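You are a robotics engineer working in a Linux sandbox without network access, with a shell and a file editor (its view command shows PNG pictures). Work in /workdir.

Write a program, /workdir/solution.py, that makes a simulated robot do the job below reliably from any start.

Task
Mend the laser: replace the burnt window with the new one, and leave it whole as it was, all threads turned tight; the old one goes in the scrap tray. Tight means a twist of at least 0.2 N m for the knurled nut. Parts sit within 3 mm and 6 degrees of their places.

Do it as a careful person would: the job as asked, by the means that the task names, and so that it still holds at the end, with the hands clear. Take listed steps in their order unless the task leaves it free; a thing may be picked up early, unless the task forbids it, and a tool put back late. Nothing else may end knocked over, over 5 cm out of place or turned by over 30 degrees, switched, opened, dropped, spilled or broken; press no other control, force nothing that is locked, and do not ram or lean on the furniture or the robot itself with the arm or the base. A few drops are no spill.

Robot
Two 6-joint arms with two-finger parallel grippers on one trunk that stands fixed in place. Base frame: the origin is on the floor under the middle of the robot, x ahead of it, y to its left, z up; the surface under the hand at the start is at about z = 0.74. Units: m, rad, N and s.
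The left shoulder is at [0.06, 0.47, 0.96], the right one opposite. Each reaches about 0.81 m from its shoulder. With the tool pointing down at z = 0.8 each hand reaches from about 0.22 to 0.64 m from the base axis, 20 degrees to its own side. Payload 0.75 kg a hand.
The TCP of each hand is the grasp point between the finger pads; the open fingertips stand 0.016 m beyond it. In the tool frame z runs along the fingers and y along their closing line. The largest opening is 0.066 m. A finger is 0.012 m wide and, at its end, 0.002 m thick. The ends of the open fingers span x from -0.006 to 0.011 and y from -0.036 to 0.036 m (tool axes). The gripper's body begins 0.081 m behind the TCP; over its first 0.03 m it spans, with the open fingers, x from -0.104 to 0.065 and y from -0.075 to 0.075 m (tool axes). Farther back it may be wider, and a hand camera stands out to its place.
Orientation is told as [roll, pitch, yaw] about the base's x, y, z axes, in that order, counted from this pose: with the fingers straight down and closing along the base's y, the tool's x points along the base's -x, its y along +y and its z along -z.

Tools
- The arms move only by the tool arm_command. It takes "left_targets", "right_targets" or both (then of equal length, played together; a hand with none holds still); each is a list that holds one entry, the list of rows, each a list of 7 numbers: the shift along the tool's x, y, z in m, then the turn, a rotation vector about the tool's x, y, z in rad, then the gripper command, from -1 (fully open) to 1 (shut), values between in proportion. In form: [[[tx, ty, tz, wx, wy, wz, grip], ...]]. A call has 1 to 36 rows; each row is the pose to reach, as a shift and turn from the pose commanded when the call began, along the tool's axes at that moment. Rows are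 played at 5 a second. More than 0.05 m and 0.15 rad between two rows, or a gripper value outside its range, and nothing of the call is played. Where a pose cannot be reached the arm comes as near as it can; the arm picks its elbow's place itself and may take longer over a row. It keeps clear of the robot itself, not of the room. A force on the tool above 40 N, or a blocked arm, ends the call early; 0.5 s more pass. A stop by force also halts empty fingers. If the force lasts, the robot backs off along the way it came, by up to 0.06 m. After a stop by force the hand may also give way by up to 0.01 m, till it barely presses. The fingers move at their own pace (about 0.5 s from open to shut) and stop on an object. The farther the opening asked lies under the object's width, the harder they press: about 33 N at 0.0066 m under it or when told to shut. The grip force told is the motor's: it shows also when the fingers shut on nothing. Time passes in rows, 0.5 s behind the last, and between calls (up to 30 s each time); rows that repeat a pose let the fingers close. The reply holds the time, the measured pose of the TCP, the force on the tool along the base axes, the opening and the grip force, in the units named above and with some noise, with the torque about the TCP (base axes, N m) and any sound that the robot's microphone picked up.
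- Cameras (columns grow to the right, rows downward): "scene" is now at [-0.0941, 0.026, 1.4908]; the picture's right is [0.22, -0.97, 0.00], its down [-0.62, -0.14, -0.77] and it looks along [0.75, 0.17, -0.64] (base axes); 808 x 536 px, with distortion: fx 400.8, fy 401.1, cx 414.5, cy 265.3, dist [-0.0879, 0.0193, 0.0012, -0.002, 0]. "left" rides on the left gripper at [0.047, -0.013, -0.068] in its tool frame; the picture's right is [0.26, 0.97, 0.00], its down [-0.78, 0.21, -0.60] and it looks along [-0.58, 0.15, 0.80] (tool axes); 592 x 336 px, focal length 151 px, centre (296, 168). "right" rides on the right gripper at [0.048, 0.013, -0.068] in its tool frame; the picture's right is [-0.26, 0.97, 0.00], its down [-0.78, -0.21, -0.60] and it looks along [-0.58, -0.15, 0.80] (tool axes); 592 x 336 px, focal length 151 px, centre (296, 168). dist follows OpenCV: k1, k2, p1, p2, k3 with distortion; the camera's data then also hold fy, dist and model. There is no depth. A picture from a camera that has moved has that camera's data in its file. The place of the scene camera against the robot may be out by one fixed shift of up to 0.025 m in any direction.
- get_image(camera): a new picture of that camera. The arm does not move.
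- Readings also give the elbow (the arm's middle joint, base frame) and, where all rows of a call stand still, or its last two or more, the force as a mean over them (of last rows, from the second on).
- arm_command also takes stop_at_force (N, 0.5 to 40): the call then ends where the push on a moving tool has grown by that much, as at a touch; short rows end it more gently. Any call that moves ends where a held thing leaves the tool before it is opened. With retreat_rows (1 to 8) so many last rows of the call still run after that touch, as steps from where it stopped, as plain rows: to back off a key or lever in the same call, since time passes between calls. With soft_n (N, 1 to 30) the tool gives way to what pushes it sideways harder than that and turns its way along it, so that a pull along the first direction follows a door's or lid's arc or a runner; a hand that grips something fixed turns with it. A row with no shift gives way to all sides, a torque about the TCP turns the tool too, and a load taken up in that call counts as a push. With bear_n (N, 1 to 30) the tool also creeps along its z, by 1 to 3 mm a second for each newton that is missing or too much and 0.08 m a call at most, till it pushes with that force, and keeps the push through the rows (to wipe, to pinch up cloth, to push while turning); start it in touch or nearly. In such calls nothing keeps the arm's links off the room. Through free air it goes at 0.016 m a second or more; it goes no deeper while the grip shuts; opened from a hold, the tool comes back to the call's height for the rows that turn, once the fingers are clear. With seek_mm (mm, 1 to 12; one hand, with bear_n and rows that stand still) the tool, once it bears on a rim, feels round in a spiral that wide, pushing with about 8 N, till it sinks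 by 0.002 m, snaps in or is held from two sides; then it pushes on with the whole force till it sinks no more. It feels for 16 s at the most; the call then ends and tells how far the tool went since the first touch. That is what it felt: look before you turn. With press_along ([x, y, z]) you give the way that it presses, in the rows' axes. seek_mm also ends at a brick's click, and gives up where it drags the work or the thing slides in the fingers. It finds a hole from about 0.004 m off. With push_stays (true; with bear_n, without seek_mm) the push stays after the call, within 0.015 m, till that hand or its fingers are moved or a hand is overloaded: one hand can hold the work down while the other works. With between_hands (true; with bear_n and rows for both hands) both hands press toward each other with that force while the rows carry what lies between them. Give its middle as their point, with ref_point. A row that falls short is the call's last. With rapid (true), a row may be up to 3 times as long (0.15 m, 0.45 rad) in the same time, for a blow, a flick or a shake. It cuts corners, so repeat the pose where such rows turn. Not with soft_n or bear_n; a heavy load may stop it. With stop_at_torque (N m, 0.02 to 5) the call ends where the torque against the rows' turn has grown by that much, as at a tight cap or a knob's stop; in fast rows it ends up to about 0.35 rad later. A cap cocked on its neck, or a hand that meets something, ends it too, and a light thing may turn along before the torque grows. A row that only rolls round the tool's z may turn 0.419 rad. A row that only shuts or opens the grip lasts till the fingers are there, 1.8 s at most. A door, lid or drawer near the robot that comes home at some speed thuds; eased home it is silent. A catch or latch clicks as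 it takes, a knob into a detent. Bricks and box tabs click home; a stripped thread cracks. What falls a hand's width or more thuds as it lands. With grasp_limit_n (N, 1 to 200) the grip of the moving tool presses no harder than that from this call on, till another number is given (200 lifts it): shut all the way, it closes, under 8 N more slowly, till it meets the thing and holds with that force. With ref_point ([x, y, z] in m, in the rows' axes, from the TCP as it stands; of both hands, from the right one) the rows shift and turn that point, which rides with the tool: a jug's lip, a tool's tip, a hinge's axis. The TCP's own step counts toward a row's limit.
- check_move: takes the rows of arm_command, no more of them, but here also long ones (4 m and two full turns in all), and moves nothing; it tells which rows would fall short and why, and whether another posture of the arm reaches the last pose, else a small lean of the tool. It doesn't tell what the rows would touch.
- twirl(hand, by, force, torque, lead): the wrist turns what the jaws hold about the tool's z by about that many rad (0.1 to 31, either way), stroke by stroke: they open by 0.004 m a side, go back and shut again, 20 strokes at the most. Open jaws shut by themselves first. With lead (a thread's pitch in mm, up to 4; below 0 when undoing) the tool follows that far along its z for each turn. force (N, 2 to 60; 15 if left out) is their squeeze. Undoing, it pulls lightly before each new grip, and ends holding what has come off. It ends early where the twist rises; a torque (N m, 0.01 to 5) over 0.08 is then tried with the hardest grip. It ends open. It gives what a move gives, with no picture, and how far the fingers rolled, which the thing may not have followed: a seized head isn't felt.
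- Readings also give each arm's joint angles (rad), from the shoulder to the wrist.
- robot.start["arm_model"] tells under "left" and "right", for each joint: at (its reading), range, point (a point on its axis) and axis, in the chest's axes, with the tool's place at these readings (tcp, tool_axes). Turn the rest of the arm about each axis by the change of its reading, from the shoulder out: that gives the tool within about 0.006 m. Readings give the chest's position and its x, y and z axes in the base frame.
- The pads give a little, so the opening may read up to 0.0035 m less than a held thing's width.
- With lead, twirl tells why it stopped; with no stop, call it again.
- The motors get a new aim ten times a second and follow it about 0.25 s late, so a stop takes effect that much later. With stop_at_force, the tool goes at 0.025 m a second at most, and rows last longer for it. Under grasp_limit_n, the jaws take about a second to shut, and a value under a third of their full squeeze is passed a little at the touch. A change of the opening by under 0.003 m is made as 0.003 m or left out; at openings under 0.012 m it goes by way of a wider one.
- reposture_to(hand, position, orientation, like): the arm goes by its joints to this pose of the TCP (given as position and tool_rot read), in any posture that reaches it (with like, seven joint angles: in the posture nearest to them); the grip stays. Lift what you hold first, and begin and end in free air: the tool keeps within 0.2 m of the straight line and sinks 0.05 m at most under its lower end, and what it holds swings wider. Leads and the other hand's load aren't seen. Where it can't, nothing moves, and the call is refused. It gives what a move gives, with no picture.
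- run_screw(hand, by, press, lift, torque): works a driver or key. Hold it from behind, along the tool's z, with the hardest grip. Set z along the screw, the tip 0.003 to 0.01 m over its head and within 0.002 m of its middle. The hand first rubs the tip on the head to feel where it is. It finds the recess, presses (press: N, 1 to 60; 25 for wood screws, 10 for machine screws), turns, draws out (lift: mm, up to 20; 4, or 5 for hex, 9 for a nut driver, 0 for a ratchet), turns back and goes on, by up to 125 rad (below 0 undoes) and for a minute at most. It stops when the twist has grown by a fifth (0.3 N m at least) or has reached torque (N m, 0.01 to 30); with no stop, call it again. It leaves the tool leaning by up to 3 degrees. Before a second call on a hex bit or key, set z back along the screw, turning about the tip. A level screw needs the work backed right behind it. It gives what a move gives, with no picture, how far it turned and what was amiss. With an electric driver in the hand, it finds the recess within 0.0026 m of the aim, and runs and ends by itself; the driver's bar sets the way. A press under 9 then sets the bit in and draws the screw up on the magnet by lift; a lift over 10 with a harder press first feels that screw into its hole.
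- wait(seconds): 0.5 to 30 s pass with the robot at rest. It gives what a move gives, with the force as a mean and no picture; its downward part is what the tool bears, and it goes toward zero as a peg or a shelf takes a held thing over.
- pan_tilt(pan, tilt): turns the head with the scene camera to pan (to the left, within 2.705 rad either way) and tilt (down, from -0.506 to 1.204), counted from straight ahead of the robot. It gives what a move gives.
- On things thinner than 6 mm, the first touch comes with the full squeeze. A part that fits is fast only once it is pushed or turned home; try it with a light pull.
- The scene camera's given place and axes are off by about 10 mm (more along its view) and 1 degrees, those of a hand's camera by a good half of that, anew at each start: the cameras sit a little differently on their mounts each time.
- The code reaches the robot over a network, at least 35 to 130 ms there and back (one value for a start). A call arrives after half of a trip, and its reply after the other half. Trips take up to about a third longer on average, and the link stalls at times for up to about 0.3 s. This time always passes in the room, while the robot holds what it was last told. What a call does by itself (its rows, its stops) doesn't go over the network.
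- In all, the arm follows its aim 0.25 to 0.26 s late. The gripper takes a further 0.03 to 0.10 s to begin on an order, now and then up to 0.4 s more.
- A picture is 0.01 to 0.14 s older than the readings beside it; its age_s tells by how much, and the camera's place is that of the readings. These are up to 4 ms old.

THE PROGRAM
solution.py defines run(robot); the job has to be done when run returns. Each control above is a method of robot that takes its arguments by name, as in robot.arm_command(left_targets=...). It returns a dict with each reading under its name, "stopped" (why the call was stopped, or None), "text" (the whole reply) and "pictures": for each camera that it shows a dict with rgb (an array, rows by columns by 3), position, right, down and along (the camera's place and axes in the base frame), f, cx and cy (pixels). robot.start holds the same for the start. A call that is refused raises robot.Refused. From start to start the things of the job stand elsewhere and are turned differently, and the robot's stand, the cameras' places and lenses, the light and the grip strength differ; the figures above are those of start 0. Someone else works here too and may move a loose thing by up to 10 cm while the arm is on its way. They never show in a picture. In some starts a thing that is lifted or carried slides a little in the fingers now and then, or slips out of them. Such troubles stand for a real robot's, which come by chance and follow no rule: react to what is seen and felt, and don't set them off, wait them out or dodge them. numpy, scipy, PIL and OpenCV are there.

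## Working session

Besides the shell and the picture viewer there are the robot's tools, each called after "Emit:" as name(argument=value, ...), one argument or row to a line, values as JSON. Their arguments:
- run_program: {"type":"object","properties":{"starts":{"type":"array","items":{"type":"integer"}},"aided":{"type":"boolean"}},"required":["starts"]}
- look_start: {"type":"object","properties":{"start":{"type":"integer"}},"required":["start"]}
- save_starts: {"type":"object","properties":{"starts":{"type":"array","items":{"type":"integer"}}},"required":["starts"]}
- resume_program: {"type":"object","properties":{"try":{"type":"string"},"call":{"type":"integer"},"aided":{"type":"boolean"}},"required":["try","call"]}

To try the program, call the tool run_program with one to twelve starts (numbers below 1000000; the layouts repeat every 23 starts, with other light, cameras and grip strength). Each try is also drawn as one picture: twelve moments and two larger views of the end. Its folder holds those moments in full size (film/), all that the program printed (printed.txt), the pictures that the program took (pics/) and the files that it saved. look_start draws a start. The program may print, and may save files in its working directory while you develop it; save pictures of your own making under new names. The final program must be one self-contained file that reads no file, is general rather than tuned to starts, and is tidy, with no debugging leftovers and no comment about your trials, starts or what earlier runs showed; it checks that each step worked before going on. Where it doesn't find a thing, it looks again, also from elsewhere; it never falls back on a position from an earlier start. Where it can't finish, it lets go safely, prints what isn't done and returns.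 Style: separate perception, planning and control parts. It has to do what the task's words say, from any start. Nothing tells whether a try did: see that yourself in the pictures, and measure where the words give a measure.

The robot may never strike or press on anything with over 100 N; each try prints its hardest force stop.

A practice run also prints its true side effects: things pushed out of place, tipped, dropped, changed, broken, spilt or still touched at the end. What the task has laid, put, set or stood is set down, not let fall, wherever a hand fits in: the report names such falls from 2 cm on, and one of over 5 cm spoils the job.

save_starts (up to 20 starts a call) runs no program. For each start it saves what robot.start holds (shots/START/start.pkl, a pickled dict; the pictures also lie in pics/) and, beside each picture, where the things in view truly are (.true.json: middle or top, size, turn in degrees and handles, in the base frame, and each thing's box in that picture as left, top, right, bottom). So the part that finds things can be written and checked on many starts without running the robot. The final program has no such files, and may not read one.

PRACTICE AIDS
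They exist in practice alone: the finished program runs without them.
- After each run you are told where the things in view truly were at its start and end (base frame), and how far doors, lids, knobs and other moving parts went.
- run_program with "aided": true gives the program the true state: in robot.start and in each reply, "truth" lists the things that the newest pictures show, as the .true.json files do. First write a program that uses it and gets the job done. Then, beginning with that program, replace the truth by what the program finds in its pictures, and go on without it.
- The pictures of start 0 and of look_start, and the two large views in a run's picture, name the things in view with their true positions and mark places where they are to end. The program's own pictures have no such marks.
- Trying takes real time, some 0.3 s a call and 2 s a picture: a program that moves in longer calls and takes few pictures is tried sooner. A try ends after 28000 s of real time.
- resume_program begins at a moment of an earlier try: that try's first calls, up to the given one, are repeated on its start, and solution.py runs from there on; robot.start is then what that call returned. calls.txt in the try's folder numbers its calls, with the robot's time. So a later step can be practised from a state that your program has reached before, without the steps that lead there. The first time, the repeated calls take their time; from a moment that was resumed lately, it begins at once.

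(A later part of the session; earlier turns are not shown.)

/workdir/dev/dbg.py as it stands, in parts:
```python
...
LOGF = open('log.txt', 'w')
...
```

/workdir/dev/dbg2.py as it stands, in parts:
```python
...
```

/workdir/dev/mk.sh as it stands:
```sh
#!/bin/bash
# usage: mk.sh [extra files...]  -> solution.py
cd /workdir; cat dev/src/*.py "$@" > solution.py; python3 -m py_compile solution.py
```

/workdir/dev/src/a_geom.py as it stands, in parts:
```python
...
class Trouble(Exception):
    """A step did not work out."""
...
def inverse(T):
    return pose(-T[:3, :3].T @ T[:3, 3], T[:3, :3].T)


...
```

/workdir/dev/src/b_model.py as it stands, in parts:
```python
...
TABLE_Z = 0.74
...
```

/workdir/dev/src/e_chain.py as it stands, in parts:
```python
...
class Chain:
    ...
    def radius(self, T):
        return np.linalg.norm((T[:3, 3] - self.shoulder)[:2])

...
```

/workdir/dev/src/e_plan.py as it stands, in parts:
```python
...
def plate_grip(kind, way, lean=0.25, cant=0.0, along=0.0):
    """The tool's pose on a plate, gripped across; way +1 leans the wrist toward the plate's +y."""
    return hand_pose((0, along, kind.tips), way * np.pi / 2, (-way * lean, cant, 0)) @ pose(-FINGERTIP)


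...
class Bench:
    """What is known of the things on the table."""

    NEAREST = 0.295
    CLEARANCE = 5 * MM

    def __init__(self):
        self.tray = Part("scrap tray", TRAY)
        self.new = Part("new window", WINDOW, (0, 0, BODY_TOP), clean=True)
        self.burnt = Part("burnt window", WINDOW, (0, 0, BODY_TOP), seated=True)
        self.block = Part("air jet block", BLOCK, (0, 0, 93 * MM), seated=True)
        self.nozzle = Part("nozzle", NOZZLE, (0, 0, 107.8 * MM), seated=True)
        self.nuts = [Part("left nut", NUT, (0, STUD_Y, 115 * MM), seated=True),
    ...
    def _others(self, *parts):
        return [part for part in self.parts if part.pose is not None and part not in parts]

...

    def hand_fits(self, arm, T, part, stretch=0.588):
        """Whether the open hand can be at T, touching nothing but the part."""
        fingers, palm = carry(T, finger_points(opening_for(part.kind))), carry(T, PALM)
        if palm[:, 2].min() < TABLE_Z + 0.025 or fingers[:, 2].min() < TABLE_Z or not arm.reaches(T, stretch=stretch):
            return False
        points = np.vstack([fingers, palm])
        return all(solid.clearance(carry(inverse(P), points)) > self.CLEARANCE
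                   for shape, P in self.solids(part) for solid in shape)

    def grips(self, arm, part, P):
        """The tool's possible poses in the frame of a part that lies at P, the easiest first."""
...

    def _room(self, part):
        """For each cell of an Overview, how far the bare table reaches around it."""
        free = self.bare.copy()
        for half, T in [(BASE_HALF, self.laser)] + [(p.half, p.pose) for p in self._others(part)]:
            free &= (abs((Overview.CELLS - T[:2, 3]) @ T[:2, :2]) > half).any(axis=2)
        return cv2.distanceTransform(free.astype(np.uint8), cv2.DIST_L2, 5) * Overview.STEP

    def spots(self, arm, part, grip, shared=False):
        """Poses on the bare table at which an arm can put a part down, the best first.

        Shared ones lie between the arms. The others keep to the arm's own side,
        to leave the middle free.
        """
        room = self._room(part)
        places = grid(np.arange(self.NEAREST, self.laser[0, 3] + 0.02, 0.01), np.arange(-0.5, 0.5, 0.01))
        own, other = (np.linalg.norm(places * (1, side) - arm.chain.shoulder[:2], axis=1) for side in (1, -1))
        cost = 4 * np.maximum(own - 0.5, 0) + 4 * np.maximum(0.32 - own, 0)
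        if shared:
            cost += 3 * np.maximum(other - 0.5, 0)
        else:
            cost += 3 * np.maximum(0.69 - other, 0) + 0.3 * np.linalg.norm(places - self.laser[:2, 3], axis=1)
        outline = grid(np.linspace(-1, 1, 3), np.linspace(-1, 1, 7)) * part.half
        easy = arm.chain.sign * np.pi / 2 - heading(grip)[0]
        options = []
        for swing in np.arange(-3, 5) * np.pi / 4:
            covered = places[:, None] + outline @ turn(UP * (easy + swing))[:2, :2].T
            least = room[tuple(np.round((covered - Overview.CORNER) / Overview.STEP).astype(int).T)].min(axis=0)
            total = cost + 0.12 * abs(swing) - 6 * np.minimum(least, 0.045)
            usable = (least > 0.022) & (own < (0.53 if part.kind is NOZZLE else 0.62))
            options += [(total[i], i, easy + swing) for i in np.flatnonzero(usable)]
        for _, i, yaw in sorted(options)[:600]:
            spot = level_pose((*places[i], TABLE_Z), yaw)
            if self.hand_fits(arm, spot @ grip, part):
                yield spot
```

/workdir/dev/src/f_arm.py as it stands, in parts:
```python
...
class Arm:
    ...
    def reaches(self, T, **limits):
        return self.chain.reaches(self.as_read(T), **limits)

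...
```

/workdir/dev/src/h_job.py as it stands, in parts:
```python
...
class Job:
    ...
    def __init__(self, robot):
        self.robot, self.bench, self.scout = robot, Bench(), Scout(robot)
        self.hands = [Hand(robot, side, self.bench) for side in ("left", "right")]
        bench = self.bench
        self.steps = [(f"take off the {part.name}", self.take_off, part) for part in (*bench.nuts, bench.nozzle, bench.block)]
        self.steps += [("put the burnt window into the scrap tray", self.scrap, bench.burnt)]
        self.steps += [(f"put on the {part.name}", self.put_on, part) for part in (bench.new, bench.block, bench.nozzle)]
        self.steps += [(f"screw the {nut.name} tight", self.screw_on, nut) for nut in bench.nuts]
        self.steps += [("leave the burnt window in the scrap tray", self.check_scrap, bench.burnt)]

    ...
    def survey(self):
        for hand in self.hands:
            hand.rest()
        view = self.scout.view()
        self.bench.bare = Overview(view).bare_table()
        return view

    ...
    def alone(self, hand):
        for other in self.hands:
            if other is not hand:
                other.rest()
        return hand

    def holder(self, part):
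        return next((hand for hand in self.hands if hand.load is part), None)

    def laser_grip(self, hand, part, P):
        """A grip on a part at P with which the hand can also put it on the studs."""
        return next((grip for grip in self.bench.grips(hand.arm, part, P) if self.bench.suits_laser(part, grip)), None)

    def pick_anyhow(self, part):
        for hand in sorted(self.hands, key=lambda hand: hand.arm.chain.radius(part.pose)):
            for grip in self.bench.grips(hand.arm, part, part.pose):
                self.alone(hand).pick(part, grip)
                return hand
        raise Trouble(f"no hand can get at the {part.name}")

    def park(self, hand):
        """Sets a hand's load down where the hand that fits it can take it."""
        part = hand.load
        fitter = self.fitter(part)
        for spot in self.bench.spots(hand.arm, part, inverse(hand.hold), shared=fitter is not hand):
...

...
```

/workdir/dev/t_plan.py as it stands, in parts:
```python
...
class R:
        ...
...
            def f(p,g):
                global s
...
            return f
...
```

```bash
            if self.laser_grip(fitter, part, spot) is not None:
                return hand.lay(spot)
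        raise Trouble(f"there is no room for the {part.name}")

    def fetch(self, part):
        """Gets a loose part into the hand that fits it, by way of the table if need be."""
        fitter, hand = self.fitter(part), self.holder(part)
        if hand is fitter and self.bench.suits_laser(part, inverse(hand.hold)):
            return hand
        if hand or self.laser_grip(fitter, part, part.pose) is None:
            self.park(hand or self.pick_anyhow(part))
        grip = self.laser_grip(fitter, part, part.pose)
        if grip is None:
            raise Trouble(f"the {part.name} lies awkwardly")
        self.alone(fitter).pick(part, grip)
        return fitter

    # ---- the steps

    def take_off(self, part):
        if part.seated:
            hand = self.alone(self.fitter(part))
            hand.unscrew(part) if part.kind is NUT else hand.lift_off(part)
        if self.holder(part):
            self.park(self.holder(part))

    def scrap(self, part):
        if part.seated:
            self.alone(self.fitter(part)).lift_off(part)
        if not self.bench.in_tray(part):
            (self.holder(part) or self.pick_anyhow(part)).lay_in_tray()

    def put_on(self, part):
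        if not part.seated:
            self.fetch(part).put_on()

    def screw_on(self, nut):
        if not nut.seated:
            self.fetch(nut).start_nut()
        self.alone(self.fitter(nut)).tighten(nut)

    def check_scrap(self, part):
        if not self.holder(part):
            self.search(self.bench.tray)
            self.search(part)
        self.scrap(part)

    # ---- when a step has not worked out

    def persist(self, step, part):
        troubled = False
        for left in range(self.TRIES, 0, -1):
            try:
                if troubled:
                    self.recover(part)
                return step(part)
            except Trouble as trouble:
                if left == 1:
                    raise
                print(f"The {part.name}: {trouble}; trying again.")
                troubled = True

    def recover(self, part):
        """Gets the hands into free air and finds out where the part is now."""
        bench, hand = self.bench, self.holder(part)
        if hand and hand.holds():
            if apart(hand.arm.tool @ hand.hold, bench.seat(part)) < 0.01 and part.kind is not NUT:
                hand.slide_off()
            part.seated, part.pose = False, None
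            if apart(hand.arm.tool, bench.laser) > 0.1:
                self.search(bench.tray)
            return
        last = hand.arm.tool if hand else part.pose
        for hand in self.hands:
            hand.let_go()
            hand.rise()
        if last is None or apart(last, bench.laser) < 0.1:
            part.seated = self.alone(self.fitter(part)).sees_seated(part)
        if part.seated:
            part.pose = bench.seat(part)
        else:
            part.pose = last
            self.search(bench.tray)
            self.search(part)

    def clear_away(self, hand):
        """Sets down whatever is still held, and takes the hand away."""
        for move in (lambda: hand.holds() and self.park(hand), hand.let_go, hand.rest):
            try:
                move()
            except (Trouble, self.robot.Refused) as trouble:
                print(f"While clearing away: {trouble}.")


def run(robot):
    Job(robot).run()
E
cat > dev/dbg2.py <<'E'

def _wrap(cls, name, show):
    f = getattr(cls, name)
    def g(self, *a, **k):
        n = SPY[0].n
        try: r = f(self, *a, **k)
        except Trouble as e:
            if not getattr(e, 'told', 0): e.told = 1; log(f'!! TROUBLE in {name}: {e}')
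            raise
        s = show(self, r, SPY[0].n-n, *a, **k)
        if s: log(s)
        return r
    setattr(cls, name, g)
SPY = []
def _tr(part=None):
    return [(t['name'][:4], (np.array(t['centre'])*1000).round().tolist(), t['yaw'], t['tilt']) for t in SPY[0].truth or [] if 'centre' in t and (part is None or t['name'].split()[-1] == part.name.split()[-1])]
_P = lambda T: None if T is None else f'{T[:3,3]*1000} {turn_of(T[:3,:3])/DEG}'
_wrap(Fit, '__init__', lambda s, r, n, *a, **k: f'   fit {s.score:.2f} {s.count} ' + (f'{s.change[:3]/DEG} {s.change[3:]*1000}' if s.count else ''))
_wrap(Eye, 'sight', lambda s, r, n, *a, **k: f'  sight {r} twist {turn_of(s.arm.twist)/DEG} offset {s.arm.offset*1000}')
_wrap(Arm, 'settle', lambda s, r, n, g, *a, **k: f'  settle {r} {n} {gap(s.tool, g)[0]*1000} {gap(s.tool, g)[1]/DEG} st {s.chain.stretch(s.reading):.3f}')
_wrap(Hand, '_check_hold', lambda s, r, n, *a: f'  held {_P(s.arm.tool @ s.hold)} {_tr(s.load)}')
_wrap(Hand, '_find', lambda s, r, n, p, *a: f'  found {_P(p.pose)} {_tr(p)}')
_wrap(Hand, '_touch_down', lambda s, r, n, *a: f'  touch {r*1000:.1f} {n}')
_wrap(Hand, '_comes_free', lambda s, r, n, *a: f'  free {r} {n}')
_wrap(Hand, '_twist_home', lambda s, r, n, *a: f'  twist {r} {n} {s.arm.twisting:.2f}')
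_wrap(Hand, '_grip', lambda s, r, n, p, g: f'  grip {s.arm.opening*1000:.1f} {gap(s.arm.tool, g)[0]*1000} {n}')
_wrap(Hand, 'sees_seated', lambda s, r, n, *a: f'  seated {r}')
_wrap(Job, 'search', lambda s, r, n, p: f'= search {p.name} {_P(p.pose)} {_tr(p)}')
for _n in 'calibrate get_bearings pick lay lay_in_tray lift_off put_on unscrew start_nut tighten'.split():
    _wrap(Hand, _n, lambda s, r, n, *a, _n=_n: f'= {_n} {s.arm.side} done in {n}')
def _dump(job):
    b = job.bench
    state = dict(steps=len(job.steps), laser=b.laser, bare=np.packbits(b.bare), error=job.scout.error, parts=[(p.pose, p.seated, p.half_turns) for p in b.parts],
                 hands=[(h.eye.mount, {k: getattr(h.arm, k) for k in 'twist offset order aim sag play grip mass'.split()}) for h in job.hands])
    import zlib, base64
    open(f'state{len(job.steps):02d}_{SPY[0].n}.py', 'w').write('STATE=' + repr(base64.b64encode(zlib.compress(pickle.dumps(state)))) + '\n')
def _restore(job):
    import zlib, base64
    s = pickle.loads(zlib.decompress(base64.b64decode(STATE))); b = job.bench
    b.laser = s['laser']; b.bare = np.unpackbits(s['bare'])[:190*420].reshape(190, 420).astype(bool); job.scout.error = s['error']
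    for p, v in zip(b.parts, s['parts']): p.pose, p.seated, p.half_turns = v
    for h, (m, d) in zip(job.hands, s['hands']): h.eye.mount = m; h.arm.__dict__.update(d)
    job.steps[:] = job.steps[-s['steps']:]
_persist = Job.persist
def _p2(job, step, part):
    h = job.hands[0]; h.arm._play([h.arm.order], [h.arm.grip])
    _dump(job); log(f'== STEP {job.steps[0][0]} t={SPY[0].last["time_s"]:.0f} real={time.time()-T0:.0f}')
    return _persist(job, step, part)
Job.persist = _p2
T0 = time.time()
if 'STATE' in globals(): Job.prepare = _restore
_print = print
def print(*a): log('PRINT', *a); _print(*a)
def run(robot):
    SPY.append(Spy(robot))
    Job(SPY[0]).run()
    log(f'== END real={time.time()-T0:.0f}')
E
dev/mk.sh; python3 -m pyflakes solution.py 2>/dev/null | head; cat > dev/t_plan.py <<'E'
import sys; sys.path.insert(0,'/workdir')
from solution import *
import pickle, time
np.set_printoptions(precision=0, suppress=True, linewidth=200)
class R:
    def __init__(s,L):
        s.start=pickle.load(open(f'/workdir/shots/{L}/start.pkl','rb')); s.d=pickle.load(open(f'/workdir/surv/{L}.pkl','rb'))
    def get_image(s,camera): return dict(pictures=dict(scene=s.d['pic']))
    def pan_tilt(s,**k): pass
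rng=np.random.default_rng(int(sys.argv[1]) if len(sys.argv)>1 else 0)
D=lambda T: f'{T[:2,3]*1000}{yaw_of(T)/DEG:.0f}'
for L in range(23):
    t=time.time(); r=R(L); j=Job(r); b=j.bench
    tr={t['name']:t for t in r.d['truth'] if 'centre' in t}
    b.place_laser(j.scout.find_laser(b.laser_things(), b.nozzle.seat))
    sh=pose((*(np.array(tr['copper nozzle']['centre'][:2])-b.laser[:2,3]),0)); b.place_laser(sh@b.laser); j.scout.error=sh@j.scout.error
    for h in j.hands: h.arm.twist=turn(rng.normal(size=3)*2.3*DEG); h.rest=lambda: None
    j.views=lambda: iter([j.survey()])
    s=f'{L}'
    for p in (b.tray,b.new):
        j.search(p); s+=f' e{(p.pose[:2,3]-tr[p.name]["centre"][:2])*1000}' if p.name in tr else ''
    def lay(h):
        def f(spot): h.load.pose=spot; h.load=None
        return f
    for h in j.hands: h.lay=lay(h)
    try:
        for p in (*b.nuts,b.nozzle,b.block):
            h=j.fitter(p); h.load=p; h.hold=inverse(nut_grip(0) if p.kind is NUT else plate_grip(p.kind,h.sign)); p.seated=False; p.pose=None
            j.park(h); s+=f' {h.arm.side[0]}{D(p.pose)}'
        b.burnt.seated=False; b.burnt.pose=b.tray.pose
        def pick(h):
            def f(p,g):
                global s
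                h.load=p; h.hold=inverse(g); s+=f' | {h.arm.side[0]} {D(p.pose)} lean{(g[:3,:3].T@-UP)[:2]*100} al{g[1,3]*1000:.0f}'; p.pose=None
            return f
        for h in j.hands: h.pick=pick(h)
        j.fetch(b.new)
    except Trouble as e: s+=f' TROUBLE {e}'
    print(s, f'{time.time()-t:.0f}s')
E
python3 dev/t_plan.py
```

```text
0 e[-6.  6.] e[ 6. -0.] l[325. 170.]90 r[ 335. -170.]-90 l[315. 290.]0 l[375. 490.]0 | r [ 556. -143.]-45 lean[15. -0.] al1 | l [295. -30.]-180 lean[-25.  -0.] al-7 3s
1 e[-7.  6.] e[5. 0.] l[325. 170.]90 r[ 345. -160.]-90 l[315. 290.]0 l[375. 490.]0 | r [ 508. -221.]-5 lean[-25.  -0.] al-7 | l [295. -30.]-0 lean[-25.   0.] al7 3s
2 e[0. 5.] e[-1.  1.] l[335. 170.]90 r[ 445. -150.]-90 l[325. 290.]0 l[375. 490.]0 | r [ 321. -172.]-33 lean[-25.   0.] al7 | l [295.  60.]-180 lean[-25.  -0.] al-7 3s
3 e[-4.  6.] e[1. 0.] l[335. 170.]90 r[ 335. -170.]-90 l[325. 290.]0 l[375. 490.]0 | r [ 497. -104.]-81 lean[15. -0.] al19 | l [295. -30.]-180 lean[-25.  -0.] al-7 3s
4 e[-3.  5.] e[ 3. -1.] l[335. 170.]90 r[ 325. -170.]-90 l[325. 290.]0 l[375. 490.]0 | r [ 442. -179.]-46 lean[-25.   0.] al7 | l [295. -30.]-180 lean[-25.  -0.] al-7 3s
5 e[-4.  5.] e[ 4. -2.] l[385. 140.]90 l[385. 210.]90 l[305. 180.]0 l[365. 360.]0 | r [ 424. -213.]54 lean[-25.  -0.] al-7 | l [295. -30.]-0 lean[-25.   0.] al7 3s
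6 e[-0.  6.] e[ 2. -2.] l[385. 140.]90 l[385. 210.]90 l[305. 180.]0 l[375. 350.]0 | r [535. -62.]-87 lean[-39.  -0.] al-9 | l [295. -30.]-0 lean[-25.   0.] al7 3s
7 e[-5.  5.] e[1. 2.] l[325. 170.]90 r[ 425. -140.]-90 l[315. 290.]0 l[375. 490.]0 | r [ 510. -221.]-61 lean[-25.   0.] al7 | l [295. -30.]-180 lean[-25.  -0.] al-7 3s
8 e[-4.  6.] e[ 0. -1.] l[335. 170.]90 l[355. 240.]90 l[295. 270.]0 l[325. 440.]0 | r [517. -36.]71 lean[-25.  10.] al7 | l [295. -30.]-180 lean[-25.  -0.] al-7 3s
9 e[-5.  5.] e[ 0. -1.] l[325. 170.]90 r[ 335. -210.]-90 l[315. 290.]0 l[385. 490.]0 | r [340. -83.]13 lean[-25.  -0.] al-7 | l [295.  70.]-0 lean[-25.   0.] al7 3s
10 e[-2. -4.] e[ 1. -1.] l[325. 170.]90 r[ 455. -210.]-90 l[325. 290.]0 l[385. 490.]0 | r [ 328. -260.]35 lean[-25.  -0.] al-7 | l [295. -20.]-0 lean[-25.   0.] al7 3s
11 e[-4.  6.] e[ 3. -1.] l[325. 170.]90 r[ 445. -310.]-90 l[315. 290.]0 l[375. 490.]0 | r [ 392. -184.]30 lean[-25.  -0.] al-7 | l [295. -20.]-0 lean[-25.   0.] al7 3s
12 e[-2. -3.] e[ 4. -0.] l[325. 170.]90 r[ 435. -140.]-90 l[325. 290.]0 l[375. 490.]0 | r [ 546. -178.]-21 lean[-25.  -0.] al-7 | l [295. -30.]-0 lean[-25.   0.] al7 3s
13 e[-1.  5.] e[ 1. -1.] l[335. 170.]90 r[ 435. -140.]-90 l[325. 290.]0 l[375. 490.]0 | r [ 404. -288.]-1 lean[-25.  -0.] al-7 | l [295. -30.]-0 lean[-25.   0.] al7 3s
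14 e[-7.  6.] e[ 6. -1.] l[385. 140.]90 l[385. 210.]90 l[305. 180.]0 l[365. 360.]0 | r [555. -62.]-6 lean[-52.  -0.] al-11 | l [295. -30.]-0 lean[-25.   0.] al7 3s
15 e[-0. -1.] e[ 1. -0.] l[335. 170.]90 r[ 295. -180.]-90 l[325. 290.]0 l[375. 490.]0 | r [ 424. -187.]-76 lean[-25.  -0.] al-7 | l [295. -30.]-0 lean[-25.   0.] al7 3s
16 e[-8. -4.] e[ 4. -3.] l[325. 170.]90 r[ 375. -370.]-90 l[315. 290.]0 l[385. 490.]0 | r [ 309. -220.]52 lean[-25.  -0.] al-7 | l [295. -30.]-0 lean[-25.   0.] al7 3s
17 e[-4.  6.] e[ 3. -2.] l[335. 170.]90 r[ 435. -140.]-90 l[315. 290.]0 l[385. 490.]0 | r [324. -65.]25 lean[-25.  -0.] al-7 | l [295.  60.]-45 lean[-25.   0.] al7 3s
18 e[-3.  5.] e[ 1. -1.] l[335. 170.]90 r[ 335. -270.]-90 l[325. 290.]0 l[375. 490.]0 | r [ 303. -157.]-46 lean[-25.   0.] al7 | l [295.  10.]-180 lean[-25.  -0.] al-7 3s
19 e[-3.  6.] e[-2. -0.] l[335. 170.]90 r[ 335. -170.]-90 l[325. 290.]0 l[375. 490.]0 | l [290. -16.]32 lean[-25.  -0.] al11 3s
20 e[-4.  4.] e[ 1. -1.] l[335. 170.]90 l[345. 240.]90 l[325. 350.]0 l[315. 490.]-45 | l [313. -14.]-48 lean[-25.  -0.] al-7 3s
21 e[-6.  6.] e[ 3. -2.] l[385. 140.]90 l[385. 210.]90 l[305. 180.]0 l[365. 360.]0 | l [336.  -3.]-32 lean[-25.   0.] al7 3s
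22 e[-2.  7.] e[ 5. -5.] l[335. 170.]90 r[ 335. -170.]-90 l[325. 290.]0 l[375. 490.]0 | r [ 443. -299.]45 lean[-25.  -0.] al-7 | l [295. -30.]-0 lean[-25.   0.] al7 3s
```

```bash
cd /workdir; python3 - <<'E'
p='dev/src/e_plan.py'; s=open(p).read()
s=s.replace("    NEAREST = 0.295\n","    NEAREST, WIDEST = 0.295, 0.545\n")
s=s.replace('''        if palm[:, 2].min() < TABLE_Z + 0.025 or fingers[:, 2].min() < TABLE_Z or not arm.reaches(T, stretch=stretch):
            return False
''','''        if palm[:, 2].min() < TABLE_Z + 0.025 or fingers[:, 2].min() < TABLE_Z or abs(palm[:, 1]).max() > self.WIDEST:
            return False
        if not arm.reaches(T, stretch=0.588):
            return False
''').replace("def hand_fits(self, arm, T, part, stretch=0.588):","def hand_fits(self, arm, T, part):")
s=s.replace('''    def _room(self, part):''','''    def _room(self, part, reserved):''')
s=s.replace("[(p.half, p.pose) for p in self._others(part)]:","[(p.half, p.pose) for p in self._others(part)] + reserved:")
s=s.replace("def spots(self, arm, part, grip, shared=False):","def spots(self, arm, part, grip, reserved, shared=False):").replace("self._room(part)\n","self._room(part, reserved)\n")
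s=s.replace("np.arange(-0.5, 0.5, 0.01))","np.arange(-0.45, 0.455, 0.01))")
s=s.replace("np.maximum(0.69 - other, 0)","np.maximum(0.66 - other, 0)")
open(p,'w').write(s)
p='dev/src/h_job.py'; s=open(p).read()
s=s.replace('''        part = hand.load
        fitter = self.fitter(part)
        for spot in self.bench.spots(hand.arm, part, inverse(hand.hold), shared=fitter is not hand):
''','''        bench, part, reserved = self.bench, hand.load, []
        for plate in (plate for plate in (bench.nozzle, bench.block) if plate.seated):
            fitter = self.fitter(plate)
            spots = bench.spots(fitter.arm, plate, plate_grip(plate.kind, fitter.sign), reserved)
            reserved = reserved + [(plate.half, spot) for spot in itertools.islice(spots, 1)]
        fitter = self.fitter(part)
        for spot in bench.spots(hand.arm, part, inverse(hand.hold), reserved, shared=fitter is not hand):
''')
open(p,'w').write(s)
E
dev/mk.sh; python3 dev/t_plan.py 1 | cut -d' ' -f1,2- | sed 's/ e\[[^]]*\]//g' | awk 'NR<=10 || NR==15 || NR>17'
dev/mk.sh dev/dbg.py dev/dbg2.py
```

```text
0 l[385. 150.]90 r[ 355. -120.]-90 l[335. 310.]0 l[305. 140.]0 | r [ 556. -143.]-45 lean[0. 0.] al4 | l [295. -30.]-180 lean[-25.  -0.] al-7 3s
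1 l[385. 140.]90 r[ 345. -130.]-90 l[315. 320.]0 l[305. 140.]0 | r [ 508. -221.]-5 lean[-25.  -0.] al-7 | l [295. -30.]-0 lean[-25.   0.] al7 3s
2 l[385. 150.]90 r[ 445. -150.]-90 l[325. 320.]0 l[305. 140.]0 | r [ 321. -172.]-33 lean[-25.   0.] al7 | l [305.  20.]90 lean[-25.   0.] al7 3s
3 l[385. 150.]90 r[ 355. -120.]-90 l[325. 320.]0 l[305. 140.]0 | r [ 497. -104.]-81 lean[0. 0.] al14 | l [295. -20.]-0 lean[-25.   0.] al7 3s
4 l[385. 140.]90 r[ 365. -130.]-90 l[325. 320.]0 l[305. 140.]0 | r [ 442. -179.]-46 lean[-25.   0.] al7 | l [295. -30.]-180 lean[-25.  -0.] al-7 3s
5 l[295. 150.]90 l[375. 420.]90 l[365. 290.]0 l[375. 110.]0 | r [ 424. -213.]54 lean[-25.  -0.] al-7 | l [295. -30.]-0 lean[-25.   0.] al7 3s
6 l[295. 150.]90 l[295. 220.]90 l[375. 290.]0 l[375. 110.]0 | r [535. -62.]-87 lean[-39.  -0.] al-9 | l [295. -30.]-0 lean[-25.   0.] al7 3s
7 l[385. 140.]90 r[ 425. -140.]-90 l[335. 310.]0 l[305. 140.]0 | r [ 510. -221.]-61 lean[-25.   0.] al7 | l [295. -30.]-180 lean[-25.  -0.] al-7 3s
8 l[385. 240.]90 l[345. 430.]90 l[315. 320.]0 l[305. 140.]0 | r [517. -36.]71 lean[-39.   0.] al9 | l [295. -30.]-180 lean[-25.  -0.] al-7 3s
9 l[385. 140.]90 r[ 335. -210.]-90 l[335. 310.]0 l[305. 140.]0 | l [340. -83.]13 lean[-25.   0.] al7 3s
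14 l[295. 150.]90 l[375. 420.]90 l[365. 290.]0 l[375. 110.]0 | r [555. -62.]-6 lean[-39.  -0.] al-9 | l [295. -30.]-0 lean[-25.   0.] al7 3s
17 l[385. 140.]90 r[ 435. -140.]-90 l[335. 310.]0 l[305. 140.]0 | r [324. -65.]25 lean[-25.  -0.] al-7 TROUBLE there is no room for the new window 23s
18 l[385. 150.]90 r[ 335. -270.]-90 l[325. 320.]0 l[305. 140.]0 | r [ 303. -157.]-46 lean[-25.   0.] al7 | l [305. -30.]135 lean[-25.   0.] al7 3s
19 l[385. 150.]90 r[ 335. -150.]-90 l[335. 330.]0 l[305. 160.]0 | l [290. -16.]32 lean[-25.  -0.] al11 3s
20 l[335. 440.]90 l[295.  50.]45 l[305. 330.]-45 l[335. 170.]0 | l [313. -14.]-48 lean[-25.  -0.] al-7 3s
21 l[295. 150.]90 l[295. 220.]90 l[365. 360.]0 l[375. 180.]0 | l [336.  -3.]-32 lean[-25.   0.] al7 3s
22 l[385. 150.]90 r[ 355. -120.]-90 l[325. 320.]0 l[305. 140.]0 | r [ 443. -299.]45 lean[-25.  -0.] al-7 | l [295. -20.]-0 lean[-25.   0.] al7 3s
```

Emit:
run_program(
  starts=[0,5],
  aided=true,
)

```text
start 0: the program crashed; ended at 1 s after 1 calls; force stops 0; side effects: none; picture: runs/036_start0/film.png
truly, at the start (base frame, m): new window middle [0.55, -0.143, 0.746], turned 44.0 degrees; air jet block middle [0.443, 0.01, 0.84], turned -90.0 degrees; copper nozzle middle [0.443, 0.01, 0.865], turned -90.0 degrees; knurled nut middle [0.443, 0.058, 0.868], turned -90.0 degrees; knurled nut middle [0.443, -0.038, 0.868], turned -90.0 degrees; burnt window middle [0.443, 0.01, 0.826], turned -90.0 degrees; scrap tray top [0.448, 0.28, 0.744], turned -90.0 degrees; clean pad middle [0.428, -0.24, 0.742], turned -90.0 degrees; scrap tray middle [0.448, 0.28, 0.755], turned -90.0 degrees
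truly, at the end (base frame, m): new window middle [0.55, -0.143, 0.746], turned 44.0 degrees; air jet block middle [0.443, 0.01, 0.84], turned -90.0 degrees; copper nozzle middle [0.443, 0.01, 0.865], turned -90.0 degrees; knurled nut middle [0.443, 0.058, 0.868], turned -90.0 degrees; knurled nut middle [0.443, -0.038, 0.868], turned -90.0 degrees; burnt window middle [0.443, 0.01, 0.826], turned -90.0 degrees; scrap tray top [0.448, 0.28, 0.744], turned -90.0 degrees; clean pad middle [0.428, -0.24, 0.742], turned -90.0 degrees; scrap tray middle [0.448, 0.28, 0.755], turned -90.0 degrees
Traceback (most recent call last):
  File "solution.py", line 1878, in run
    Job(SPY[0]).run()
    ~~~~~~~~~~~~~~~^^
  File "solution.py", line 1602, in run
    self.prepare()
    ~~~~~~~~~~~~^^
  File "solution.py", line 1617, in prepare
    hand.arm.anchor()
    ~~~~~~~~~~~~~~~^^
  File "solution.py", line 1033, in anchor
    self._note(self.robot.reposture_to(
               ~~~~~~~~~~~~~~~~~~~~~~~^
  File "solution.py", line 1820, in call
    log(f"#{s.n} t{r['time_s']:.0f} {name[:3]} {side[0]} {mv} {o or ''} p{g('position')*1000} r{np.degrees(g('tool_rot'))} F{g('wrist_force')} T{(g('wrist_torque')*100).round()} w{g('width')*1000:.1f} gf{g('gripper_force')}", r['stopped'] or '', extra or '')
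    ~~~^^^^^^^^^^^^^^^^^^^^^^^^^^^^^^^^^^^^^^^^^^^^^^^^^^^^^^^^^^^^^^^^^^^^^^^^^^^^^^^^^^^^^^^^^^^^^^^^^^^^^^^^^^^^^^^^^^^^^^^^^^^^^^^^^^^^^^^^^^^^^^^^^^^^^^^^^^^^^^^^^^^^^^^^^^^^^^^^^^^^^^^^^^^^^^^^^^^^^^^^^^^^^^^^^^^^^^^^^^^^^^^^^^^^^^^^^^^^^^^^^^^^^^^^^^^
  File "solution.py", line 1793, in log
    print(*a, file=LOGF); LOGF.flush()
    ~~~~~^^^^^^^^^^^^^^^
TypeError: print() got an unexpected keyword argument 'file'

start 5: the program crashed; ended at 1 s after 1 calls; force stops 0; side effects: none; picture: runs/036_start5/film.png
truly, at the start (base frame, m): new window middle [0.42, -0.211, 0.75], turned -36.0 degrees; air jet block middle [0.493, 0.11, 0.84], turned -90.0 degrees; copper nozzle middle [0.493, 0.11, 0.865], turned -90.0 degrees; knurled nut middle [0.493, 0.158, 0.868], turned -90.0 degrees; knurled nut middle [0.493, 0.062, 0.868], turned -90.0 degrees; burnt window middle [0.493, 0.11, 0.826], turned -90.0 degrees; scrap tray top [0.498, 0.38, 0.744], turned -90.0 degrees; clean pad middle [0.47, -0.188, 0.742], turned -123.0 degrees
truly, at the end (base frame, m): new window middle [0.42, -0.211, 0.75], turned -36.0 degrees; air jet block middle [0.493, 0.11, 0.84], turned -90.0 degrees; copper nozzle middle [0.493, 0.11, 0.865], turned -90.0 degrees; knurled nut middle [0.493, 0.158, 0.868], turned -90.0 degrees; knurled nut middle [0.493, 0.062, 0.868], turned -90.0 degrees; burnt window middle [0.493, 0.11, 0.826], turned -90.0 degrees; scrap tray top [0.498, 0.38, 0.744], turned -90.0 degrees; clean pad middle [0.47, -0.188, 0.742], turned -123.0 degrees
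Traceback (most recent call last):
  File "solution.py", line 1878, in run
    Job(SPY[0]).run()
    ~~~~~~~~~~~~~~~^^
  File "solution.py", line 1602, in run
    self.prepare()
    ~~~~~~~~~~~~^^
  File "solution.py", line 1617, in prepare
    hand.arm.anchor()
    ~~~~~~~~~~~~~~~^^
  File "solution.py", line 1033, in anchor
    self._note(self.robot.reposture_to(
               ~~~~~~~~~~~~~~~~~~~~~~~^
  File "solution.py", line 1820, in call
    log(f"#{s.n} t{r['time_s']:.0f} {name[:3]} {side[0]} {mv} {o or ''} p{g('position')*1000} r{np.degrees(g('tool_rot'))} F{g('wrist_force')} T{(g('wrist_torque')*100).round()} w{g('width')*1000:.1f} gf{g('gripper_force')}", r['stopped'] or '', extra or '')
    ~~~^^^^^^^^^^^^^^^^^^^^^^^^^^^^^^^^^^^^^^^^^^^^^^^^^^^^^^^^^^^^^^^^^^^^^^^^^^^^^^^^^^^^^^^^^^^^^^^^^^^^^^^^^^^^^^^^^^^^^^^^^^^^^^^^^^^^^^^^^^^^^^^^^^^^^^^^^^^^^^^^^^^^^^^^^^^^^^^^^^^^^^^^^^^^^^^^^^^^^^^^^^^^^^^^^^^^^^^^^^^^^^^^^^^^^^^^^^^^^^^^^^^^^^^^^^^
  File "solution.py", line 1793, in log
    print(*a, file=LOGF); LOGF.flush()
    ~~~~~^^^^^^^^^^^^^^^
TypeError: print() got an unexpected keyword argument 'file'
```

```bash
cd /workdir; python3 - <<'E'
p='dev/dbg.py'; s=open(p).read()
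s=s.replace("print(*a, file=LOGF); LOGF.flush()","LOGF.write(' '.join(str(x) for x in a)+'\\n'); LOGF.flush()")
open(p,'w').write(s)
p='dev/src/h_job.py'; s=open(p).read()
s=s.replace('''        self.steps = [(f"take off the {part.name}"''','''        self.steps = [("lay the new window ready", self.lay_ready, bench.new)]
        self.steps += [(f"take off the {part.name}"''')
s=s.replace('''    def pick_anyhow(self, part):
        for hand in sorted(self.hands, key=lambda hand: hand.arm.chain.radius(part.pose)):
            for grip in self.bench.grips(hand.arm, part, part.pose):
                self.alone(hand).pick(part, grip)
                return hand
        raise Trouble(f"no hand can get at the {part.name}")
''','''    def any_grip(self, part):
        """The nearest hand that can get at a loose part, and its grip."""
        hands = sorted(self.hands, key=lambda hand: hand.arm.chain.radius(part.pose))
        return next(((hand, grip) for hand in hands for grip in self.bench.grips(hand.arm, part, part.pose)), None)

    def pick_anyhow(self, part):
        choice = self.any_grip(part)
        if choice is None:
            raise Trouble(f"no hand can get at the {part.name}")
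        self.alone(choice[0]).pick(part, choice[1])
        return choice[0]
''')
s=s.replace('''    def take_off(self, part):''','''    def lay_ready(self, part):
        """Moves a part within reach of the hand that fits it, unless the whole laser is in the way."""
        if self.holder(part):
            self.park(self.holder(part))
        elif self.laser_grip(self.fitter(part), part, part.pose) is None and self.any_grip(part):
            self.park(self.pick_anyhow(part))

    def take_off(self, part):''')
open(p,'w').write(s)
p='dev/t_plan.py'; s=open(p).read()
a=s.index("        def pick(h):"); b=s.index("        j.fetch")
blk=s[a:b]; s=s[:a]+s[b:]
s=s.replace("    try:\n","    try:\n"+blk+"        j.lay_ready(b.new); j.survey(); s+=' >'\n")
open(p,'w').write(s)
p='dev/src/h_job.py'; s=open(p).read()
s=s.replace('''            self.park(self.pick_anyhow(part))

    def take_off''','''            self.park(self.pick_anyhow(part))
        self.survey()

    def take_off''')
open(p,'w').write(s)
p='dev/src/e_plan.py'; s=open(p).read()
s=s.replace("cost += 3 * np.maximum(0.66 - other, 0) + 0.3 *","cost += np.maximum(0.66 - other, 0) + 0.3 *").replace("6 * np.minimum(least, 0.045)","5 * np.minimum(least, 0.036)")
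open(p,'w').write(s)
E
dev/mk.sh; python3 dev/t_plan.py 1 | sed 's/ e\[[^]]*\]//g' | awk 'NR<=10 || NR==15 || NR>17';dev/mk.sh dev/dbg.py dev/dbg2.py
```

```text
0 | r [ 556. -143.]-45 lean[0. 0.] al4 > l[385. 140.]90 r[ 375. -120.]-90 l[325. 310.]0 l[315. 140.]0 | l [295. -30.]-180 lean[-25.  -0.] al-7 3s
1 | r [ 508. -221.]-5 lean[-25.  -0.] al-7 > l[385. 140.]90 r[ 355. -130.]-90 l[325. 310.]0 l[315. 140.]0 | l [295. -30.]-0 lean[-25.   0.] al7 4s
2 | r [ 321. -172.]-33 lean[-25.   0.] al7 > l[385. 140.]90 r[ 435. -140.]-90 l[335. 320.]0 l[315. 150.]0 | l [305.  20.]90 lean[-25.   0.] al7 3s
3 | r [ 497. -104.]-81 lean[0. 0.] al14 > l[385. 430.]90 r[ 375. -120.]-90 l[335. 310.]0 l[325. 140.]0 | l [295. -30.]-0 lean[-25.   0.] al7 3s
4 | r [ 442. -179.]-46 lean[-25.   0.] al7 > l[385. 140.]90 r[ 375. -120.]-90 l[335. 310.]0 l[315. 140.]0 | l [295. -30.]-180 lean[-25.  -0.] al-7 4s
5 | r [ 424. -213.]54 lean[-25.  -0.] al-7 > l[425. 240.]90 l[365. 260.]90 l[305. 150.]0 l[385. 110.]0 | l [295. -30.]-0 lean[-25.   0.] al7 4s
6 | r [535. -62.]-87 lean[-39.  -0.] al-9 > l[395. 220.]90 l[385. 280.]90 l[305. 150.]0 l[385. 100.]0 | l [295. -30.]-0 lean[-25.   0.] al7 4s
7 | r [ 510. -221.]-61 lean[-25.   0.] al7 > l[385. 140.]90 r[ 375. -120.]-90 l[335. 300.]0 l[315. 140.]0 | l [295. -30.]-180 lean[-25.  -0.] al-7 3s
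8 | r [517. -36.]71 lean[-39.   0.] al9 > l[345. 420.]90 l[355.   0.]90 l[335. 310.]0 l[335. 140.]0 | l [295. -30.]-180 lean[-25.  -0.] al11 4s
9 > l[385. 140.]90 r[ 345. -200.]-90 l[335. 300.]0 l[315. 130.]0 | l [340. -83.]13 lean[-25.   0.] al7 3s
14 | r [555. -62.]-6 lean[-39.  -0.] al-9 > l[395. 220.]90 l[385. 280.]90 l[305. 150.]0 l[385. 100.]0 | l [295. -30.]-0 lean[-25.   0.] al7 3s
17 | r [324. -65.]25 lean[-25.  -0.] al-7 TROUBLE there is no room for the new window 22s
18 | r [ 303. -157.]-46 lean[-25.   0.] al7 > l[385. 430.]90 r[ 345. -240.]-90 l[335. 310.]0 l[325. 140.]0 | l [305. -30.]135 lean[-25.   0.] al7 3s
19 > l[385. 140.]90 r[ 375. -120.]-90 l[335. 320.]0 l[315. 150.]0 | l [290. -16.]32 lean[-25.  -0.] al11 3s
20 > l[345. 420.]90 l[295.  50.]45 l[305. 290.]-45 l[345. 150.]0 | l [313. -14.]-48 lean[-25.  -0.] al-7 4s
21 > l[385. 270.]90 l[325. 280.]90 l[385. 160.]0 l[305. 160.]0 | l [336.  -3.]-32 lean[-25.   0.] al7 3s
22 | r [ 443. -299.]45 lean[-25.  -0.] al-7 > l[445. 440.]90 r[ 375. -120.]-90 l[335. 310.]0 l[325. 140.]0 | l [295. -30.]-0 lean[-25.   0.] al7 4s
```

Emit:
run_program(
  starts=[0,5],
  aided=true,
)

```text
start 0: the program ran to its end; ended at 1092 s after 567 calls; force stops 0; side effects: none; picture: runs/037_start0/film.png
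truly, at the start (base frame, m): new window middle [0.55, -0.143, 0.746], turned 44.0 degrees; air jet block middle [0.443, 0.01, 0.84], turned -90.0 degrees; copper nozzle middle [0.443, 0.01, 0.865], turned -90.0 degrees; knurled nut middle [0.443, 0.058, 0.868], turned -90.0 degrees; knurled nut middle [0.443, -0.038, 0.868], turned -90.0 degrees; burnt window middle [0.443, 0.01, 0.826], turned -90.0 degrees; scrap tray top [0.448, 0.28, 0.744], turned -90.0 degrees; clean pad middle [0.428, -0.24, 0.742], turned -90.0 degrees; scrap tray middle [0.448, 0.28, 0.755], turned -90.0 degrees
truly, at the end (base frame, m): new window middle [0.444, 0.009, 0.826], turned -90.0 degrees; air jet block middle [0.444, 0.009, 0.84], turned -90.0 degrees; copper nozzle middle [0.444, 0.009, 0.865], turned -90.0 degrees; knurled nut middle [0.386, 0.43, 0.753], turned 105.0 degrees; knurled nut middle [0.379, -0.117, 0.753], turned -168.0 degrees; burnt window middle [0.45, 0.281, 0.75], turned -90.0 degrees; scrap tray top [0.448, 0.28, 0.744], turned -90.0 degrees; scrap tray middle [0.448, 0.28, 0.755], turned -90.0 degrees; clean pad middle [0.428, -0.24, 0.742], turned -90.0 degrees
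The right nut: the right nut is not where it was; trying again.
The left nut: the left nut is not where it was; trying again.
The left nut: the left nut is not where it was; trying again.
The left nut: the left nut is not where it was; trying again.
The left nut: the left nut is not where it was; trying again.
The left nut: the left nut is not where it was; trying again.
Stopped: the left nut is not where it was. Not done: screw the left nut tight; screw the right nut tight; leave the burnt window in the scrap tray.

start 5: the program ran to its end; ended at 1106 s after 600 calls; force stops 0; side effects: none; picture: runs/037_start5/film.png
truly, at the start (base frame, m): new window middle [0.42, -0.211, 0.75], turned -36.0 degrees; air jet block middle [0.493, 0.11, 0.84], turned -90.0 degrees; copper nozzle middle [0.493, 0.11, 0.865], turned -90.0 degrees; knurled nut middle [0.493, 0.158, 0.868], turned -90.0 degrees; knurled nut middle [0.493, 0.062, 0.868], turned -90.0 degrees; burnt window middle [0.493, 0.11, 0.826], turned -90.0 degrees; scrap tray top [0.498, 0.38, 0.744], turned -90.0 degrees; clean pad middle [0.47, -0.188, 0.742], turned -123.0 degrees
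truly, at the end (base frame, m): new window middle [0.494, 0.109, 0.826], turned -90.0 degrees; air jet block middle [0.494, 0.11, 0.84], turned -90.0 degrees; copper nozzle middle [0.494, 0.109, 0.865], turned -90.0 degrees; knurled nut middle [0.327, 0.268, 0.753], turned 93.0 degrees; knurled nut middle [0.388, 0.278, 0.753], turned 131.0 degrees; burnt window middle [0.501, 0.382, 0.75], turned -90.0 degrees; scrap tray top [0.498, 0.38, 0.744], turned -90.0 degrees; scrap tray middle [0.498, 0.38, 0.755], turned -90.0 degrees; clean pad middle [0.47, -0.188, 0.742], turned -123.0 degrees
The right nut: the right nut is not where it was; trying again.
The left nut: the left nut is not where it was; trying again.
The left nut: the left nut is not where it was; trying again.
The left nut: the left nut is not where it was; trying again.
The left nut: the left nut is not where it was; trying again.
The left nut: the left nut does not go onto its stud; trying again.
Stopped: the left nut does not go onto its stud. Not done: screw the left nut tight; screw the right nut tight; leave the burnt window in the scrap tray.
While clearing away: the left nut is not where it was.
```

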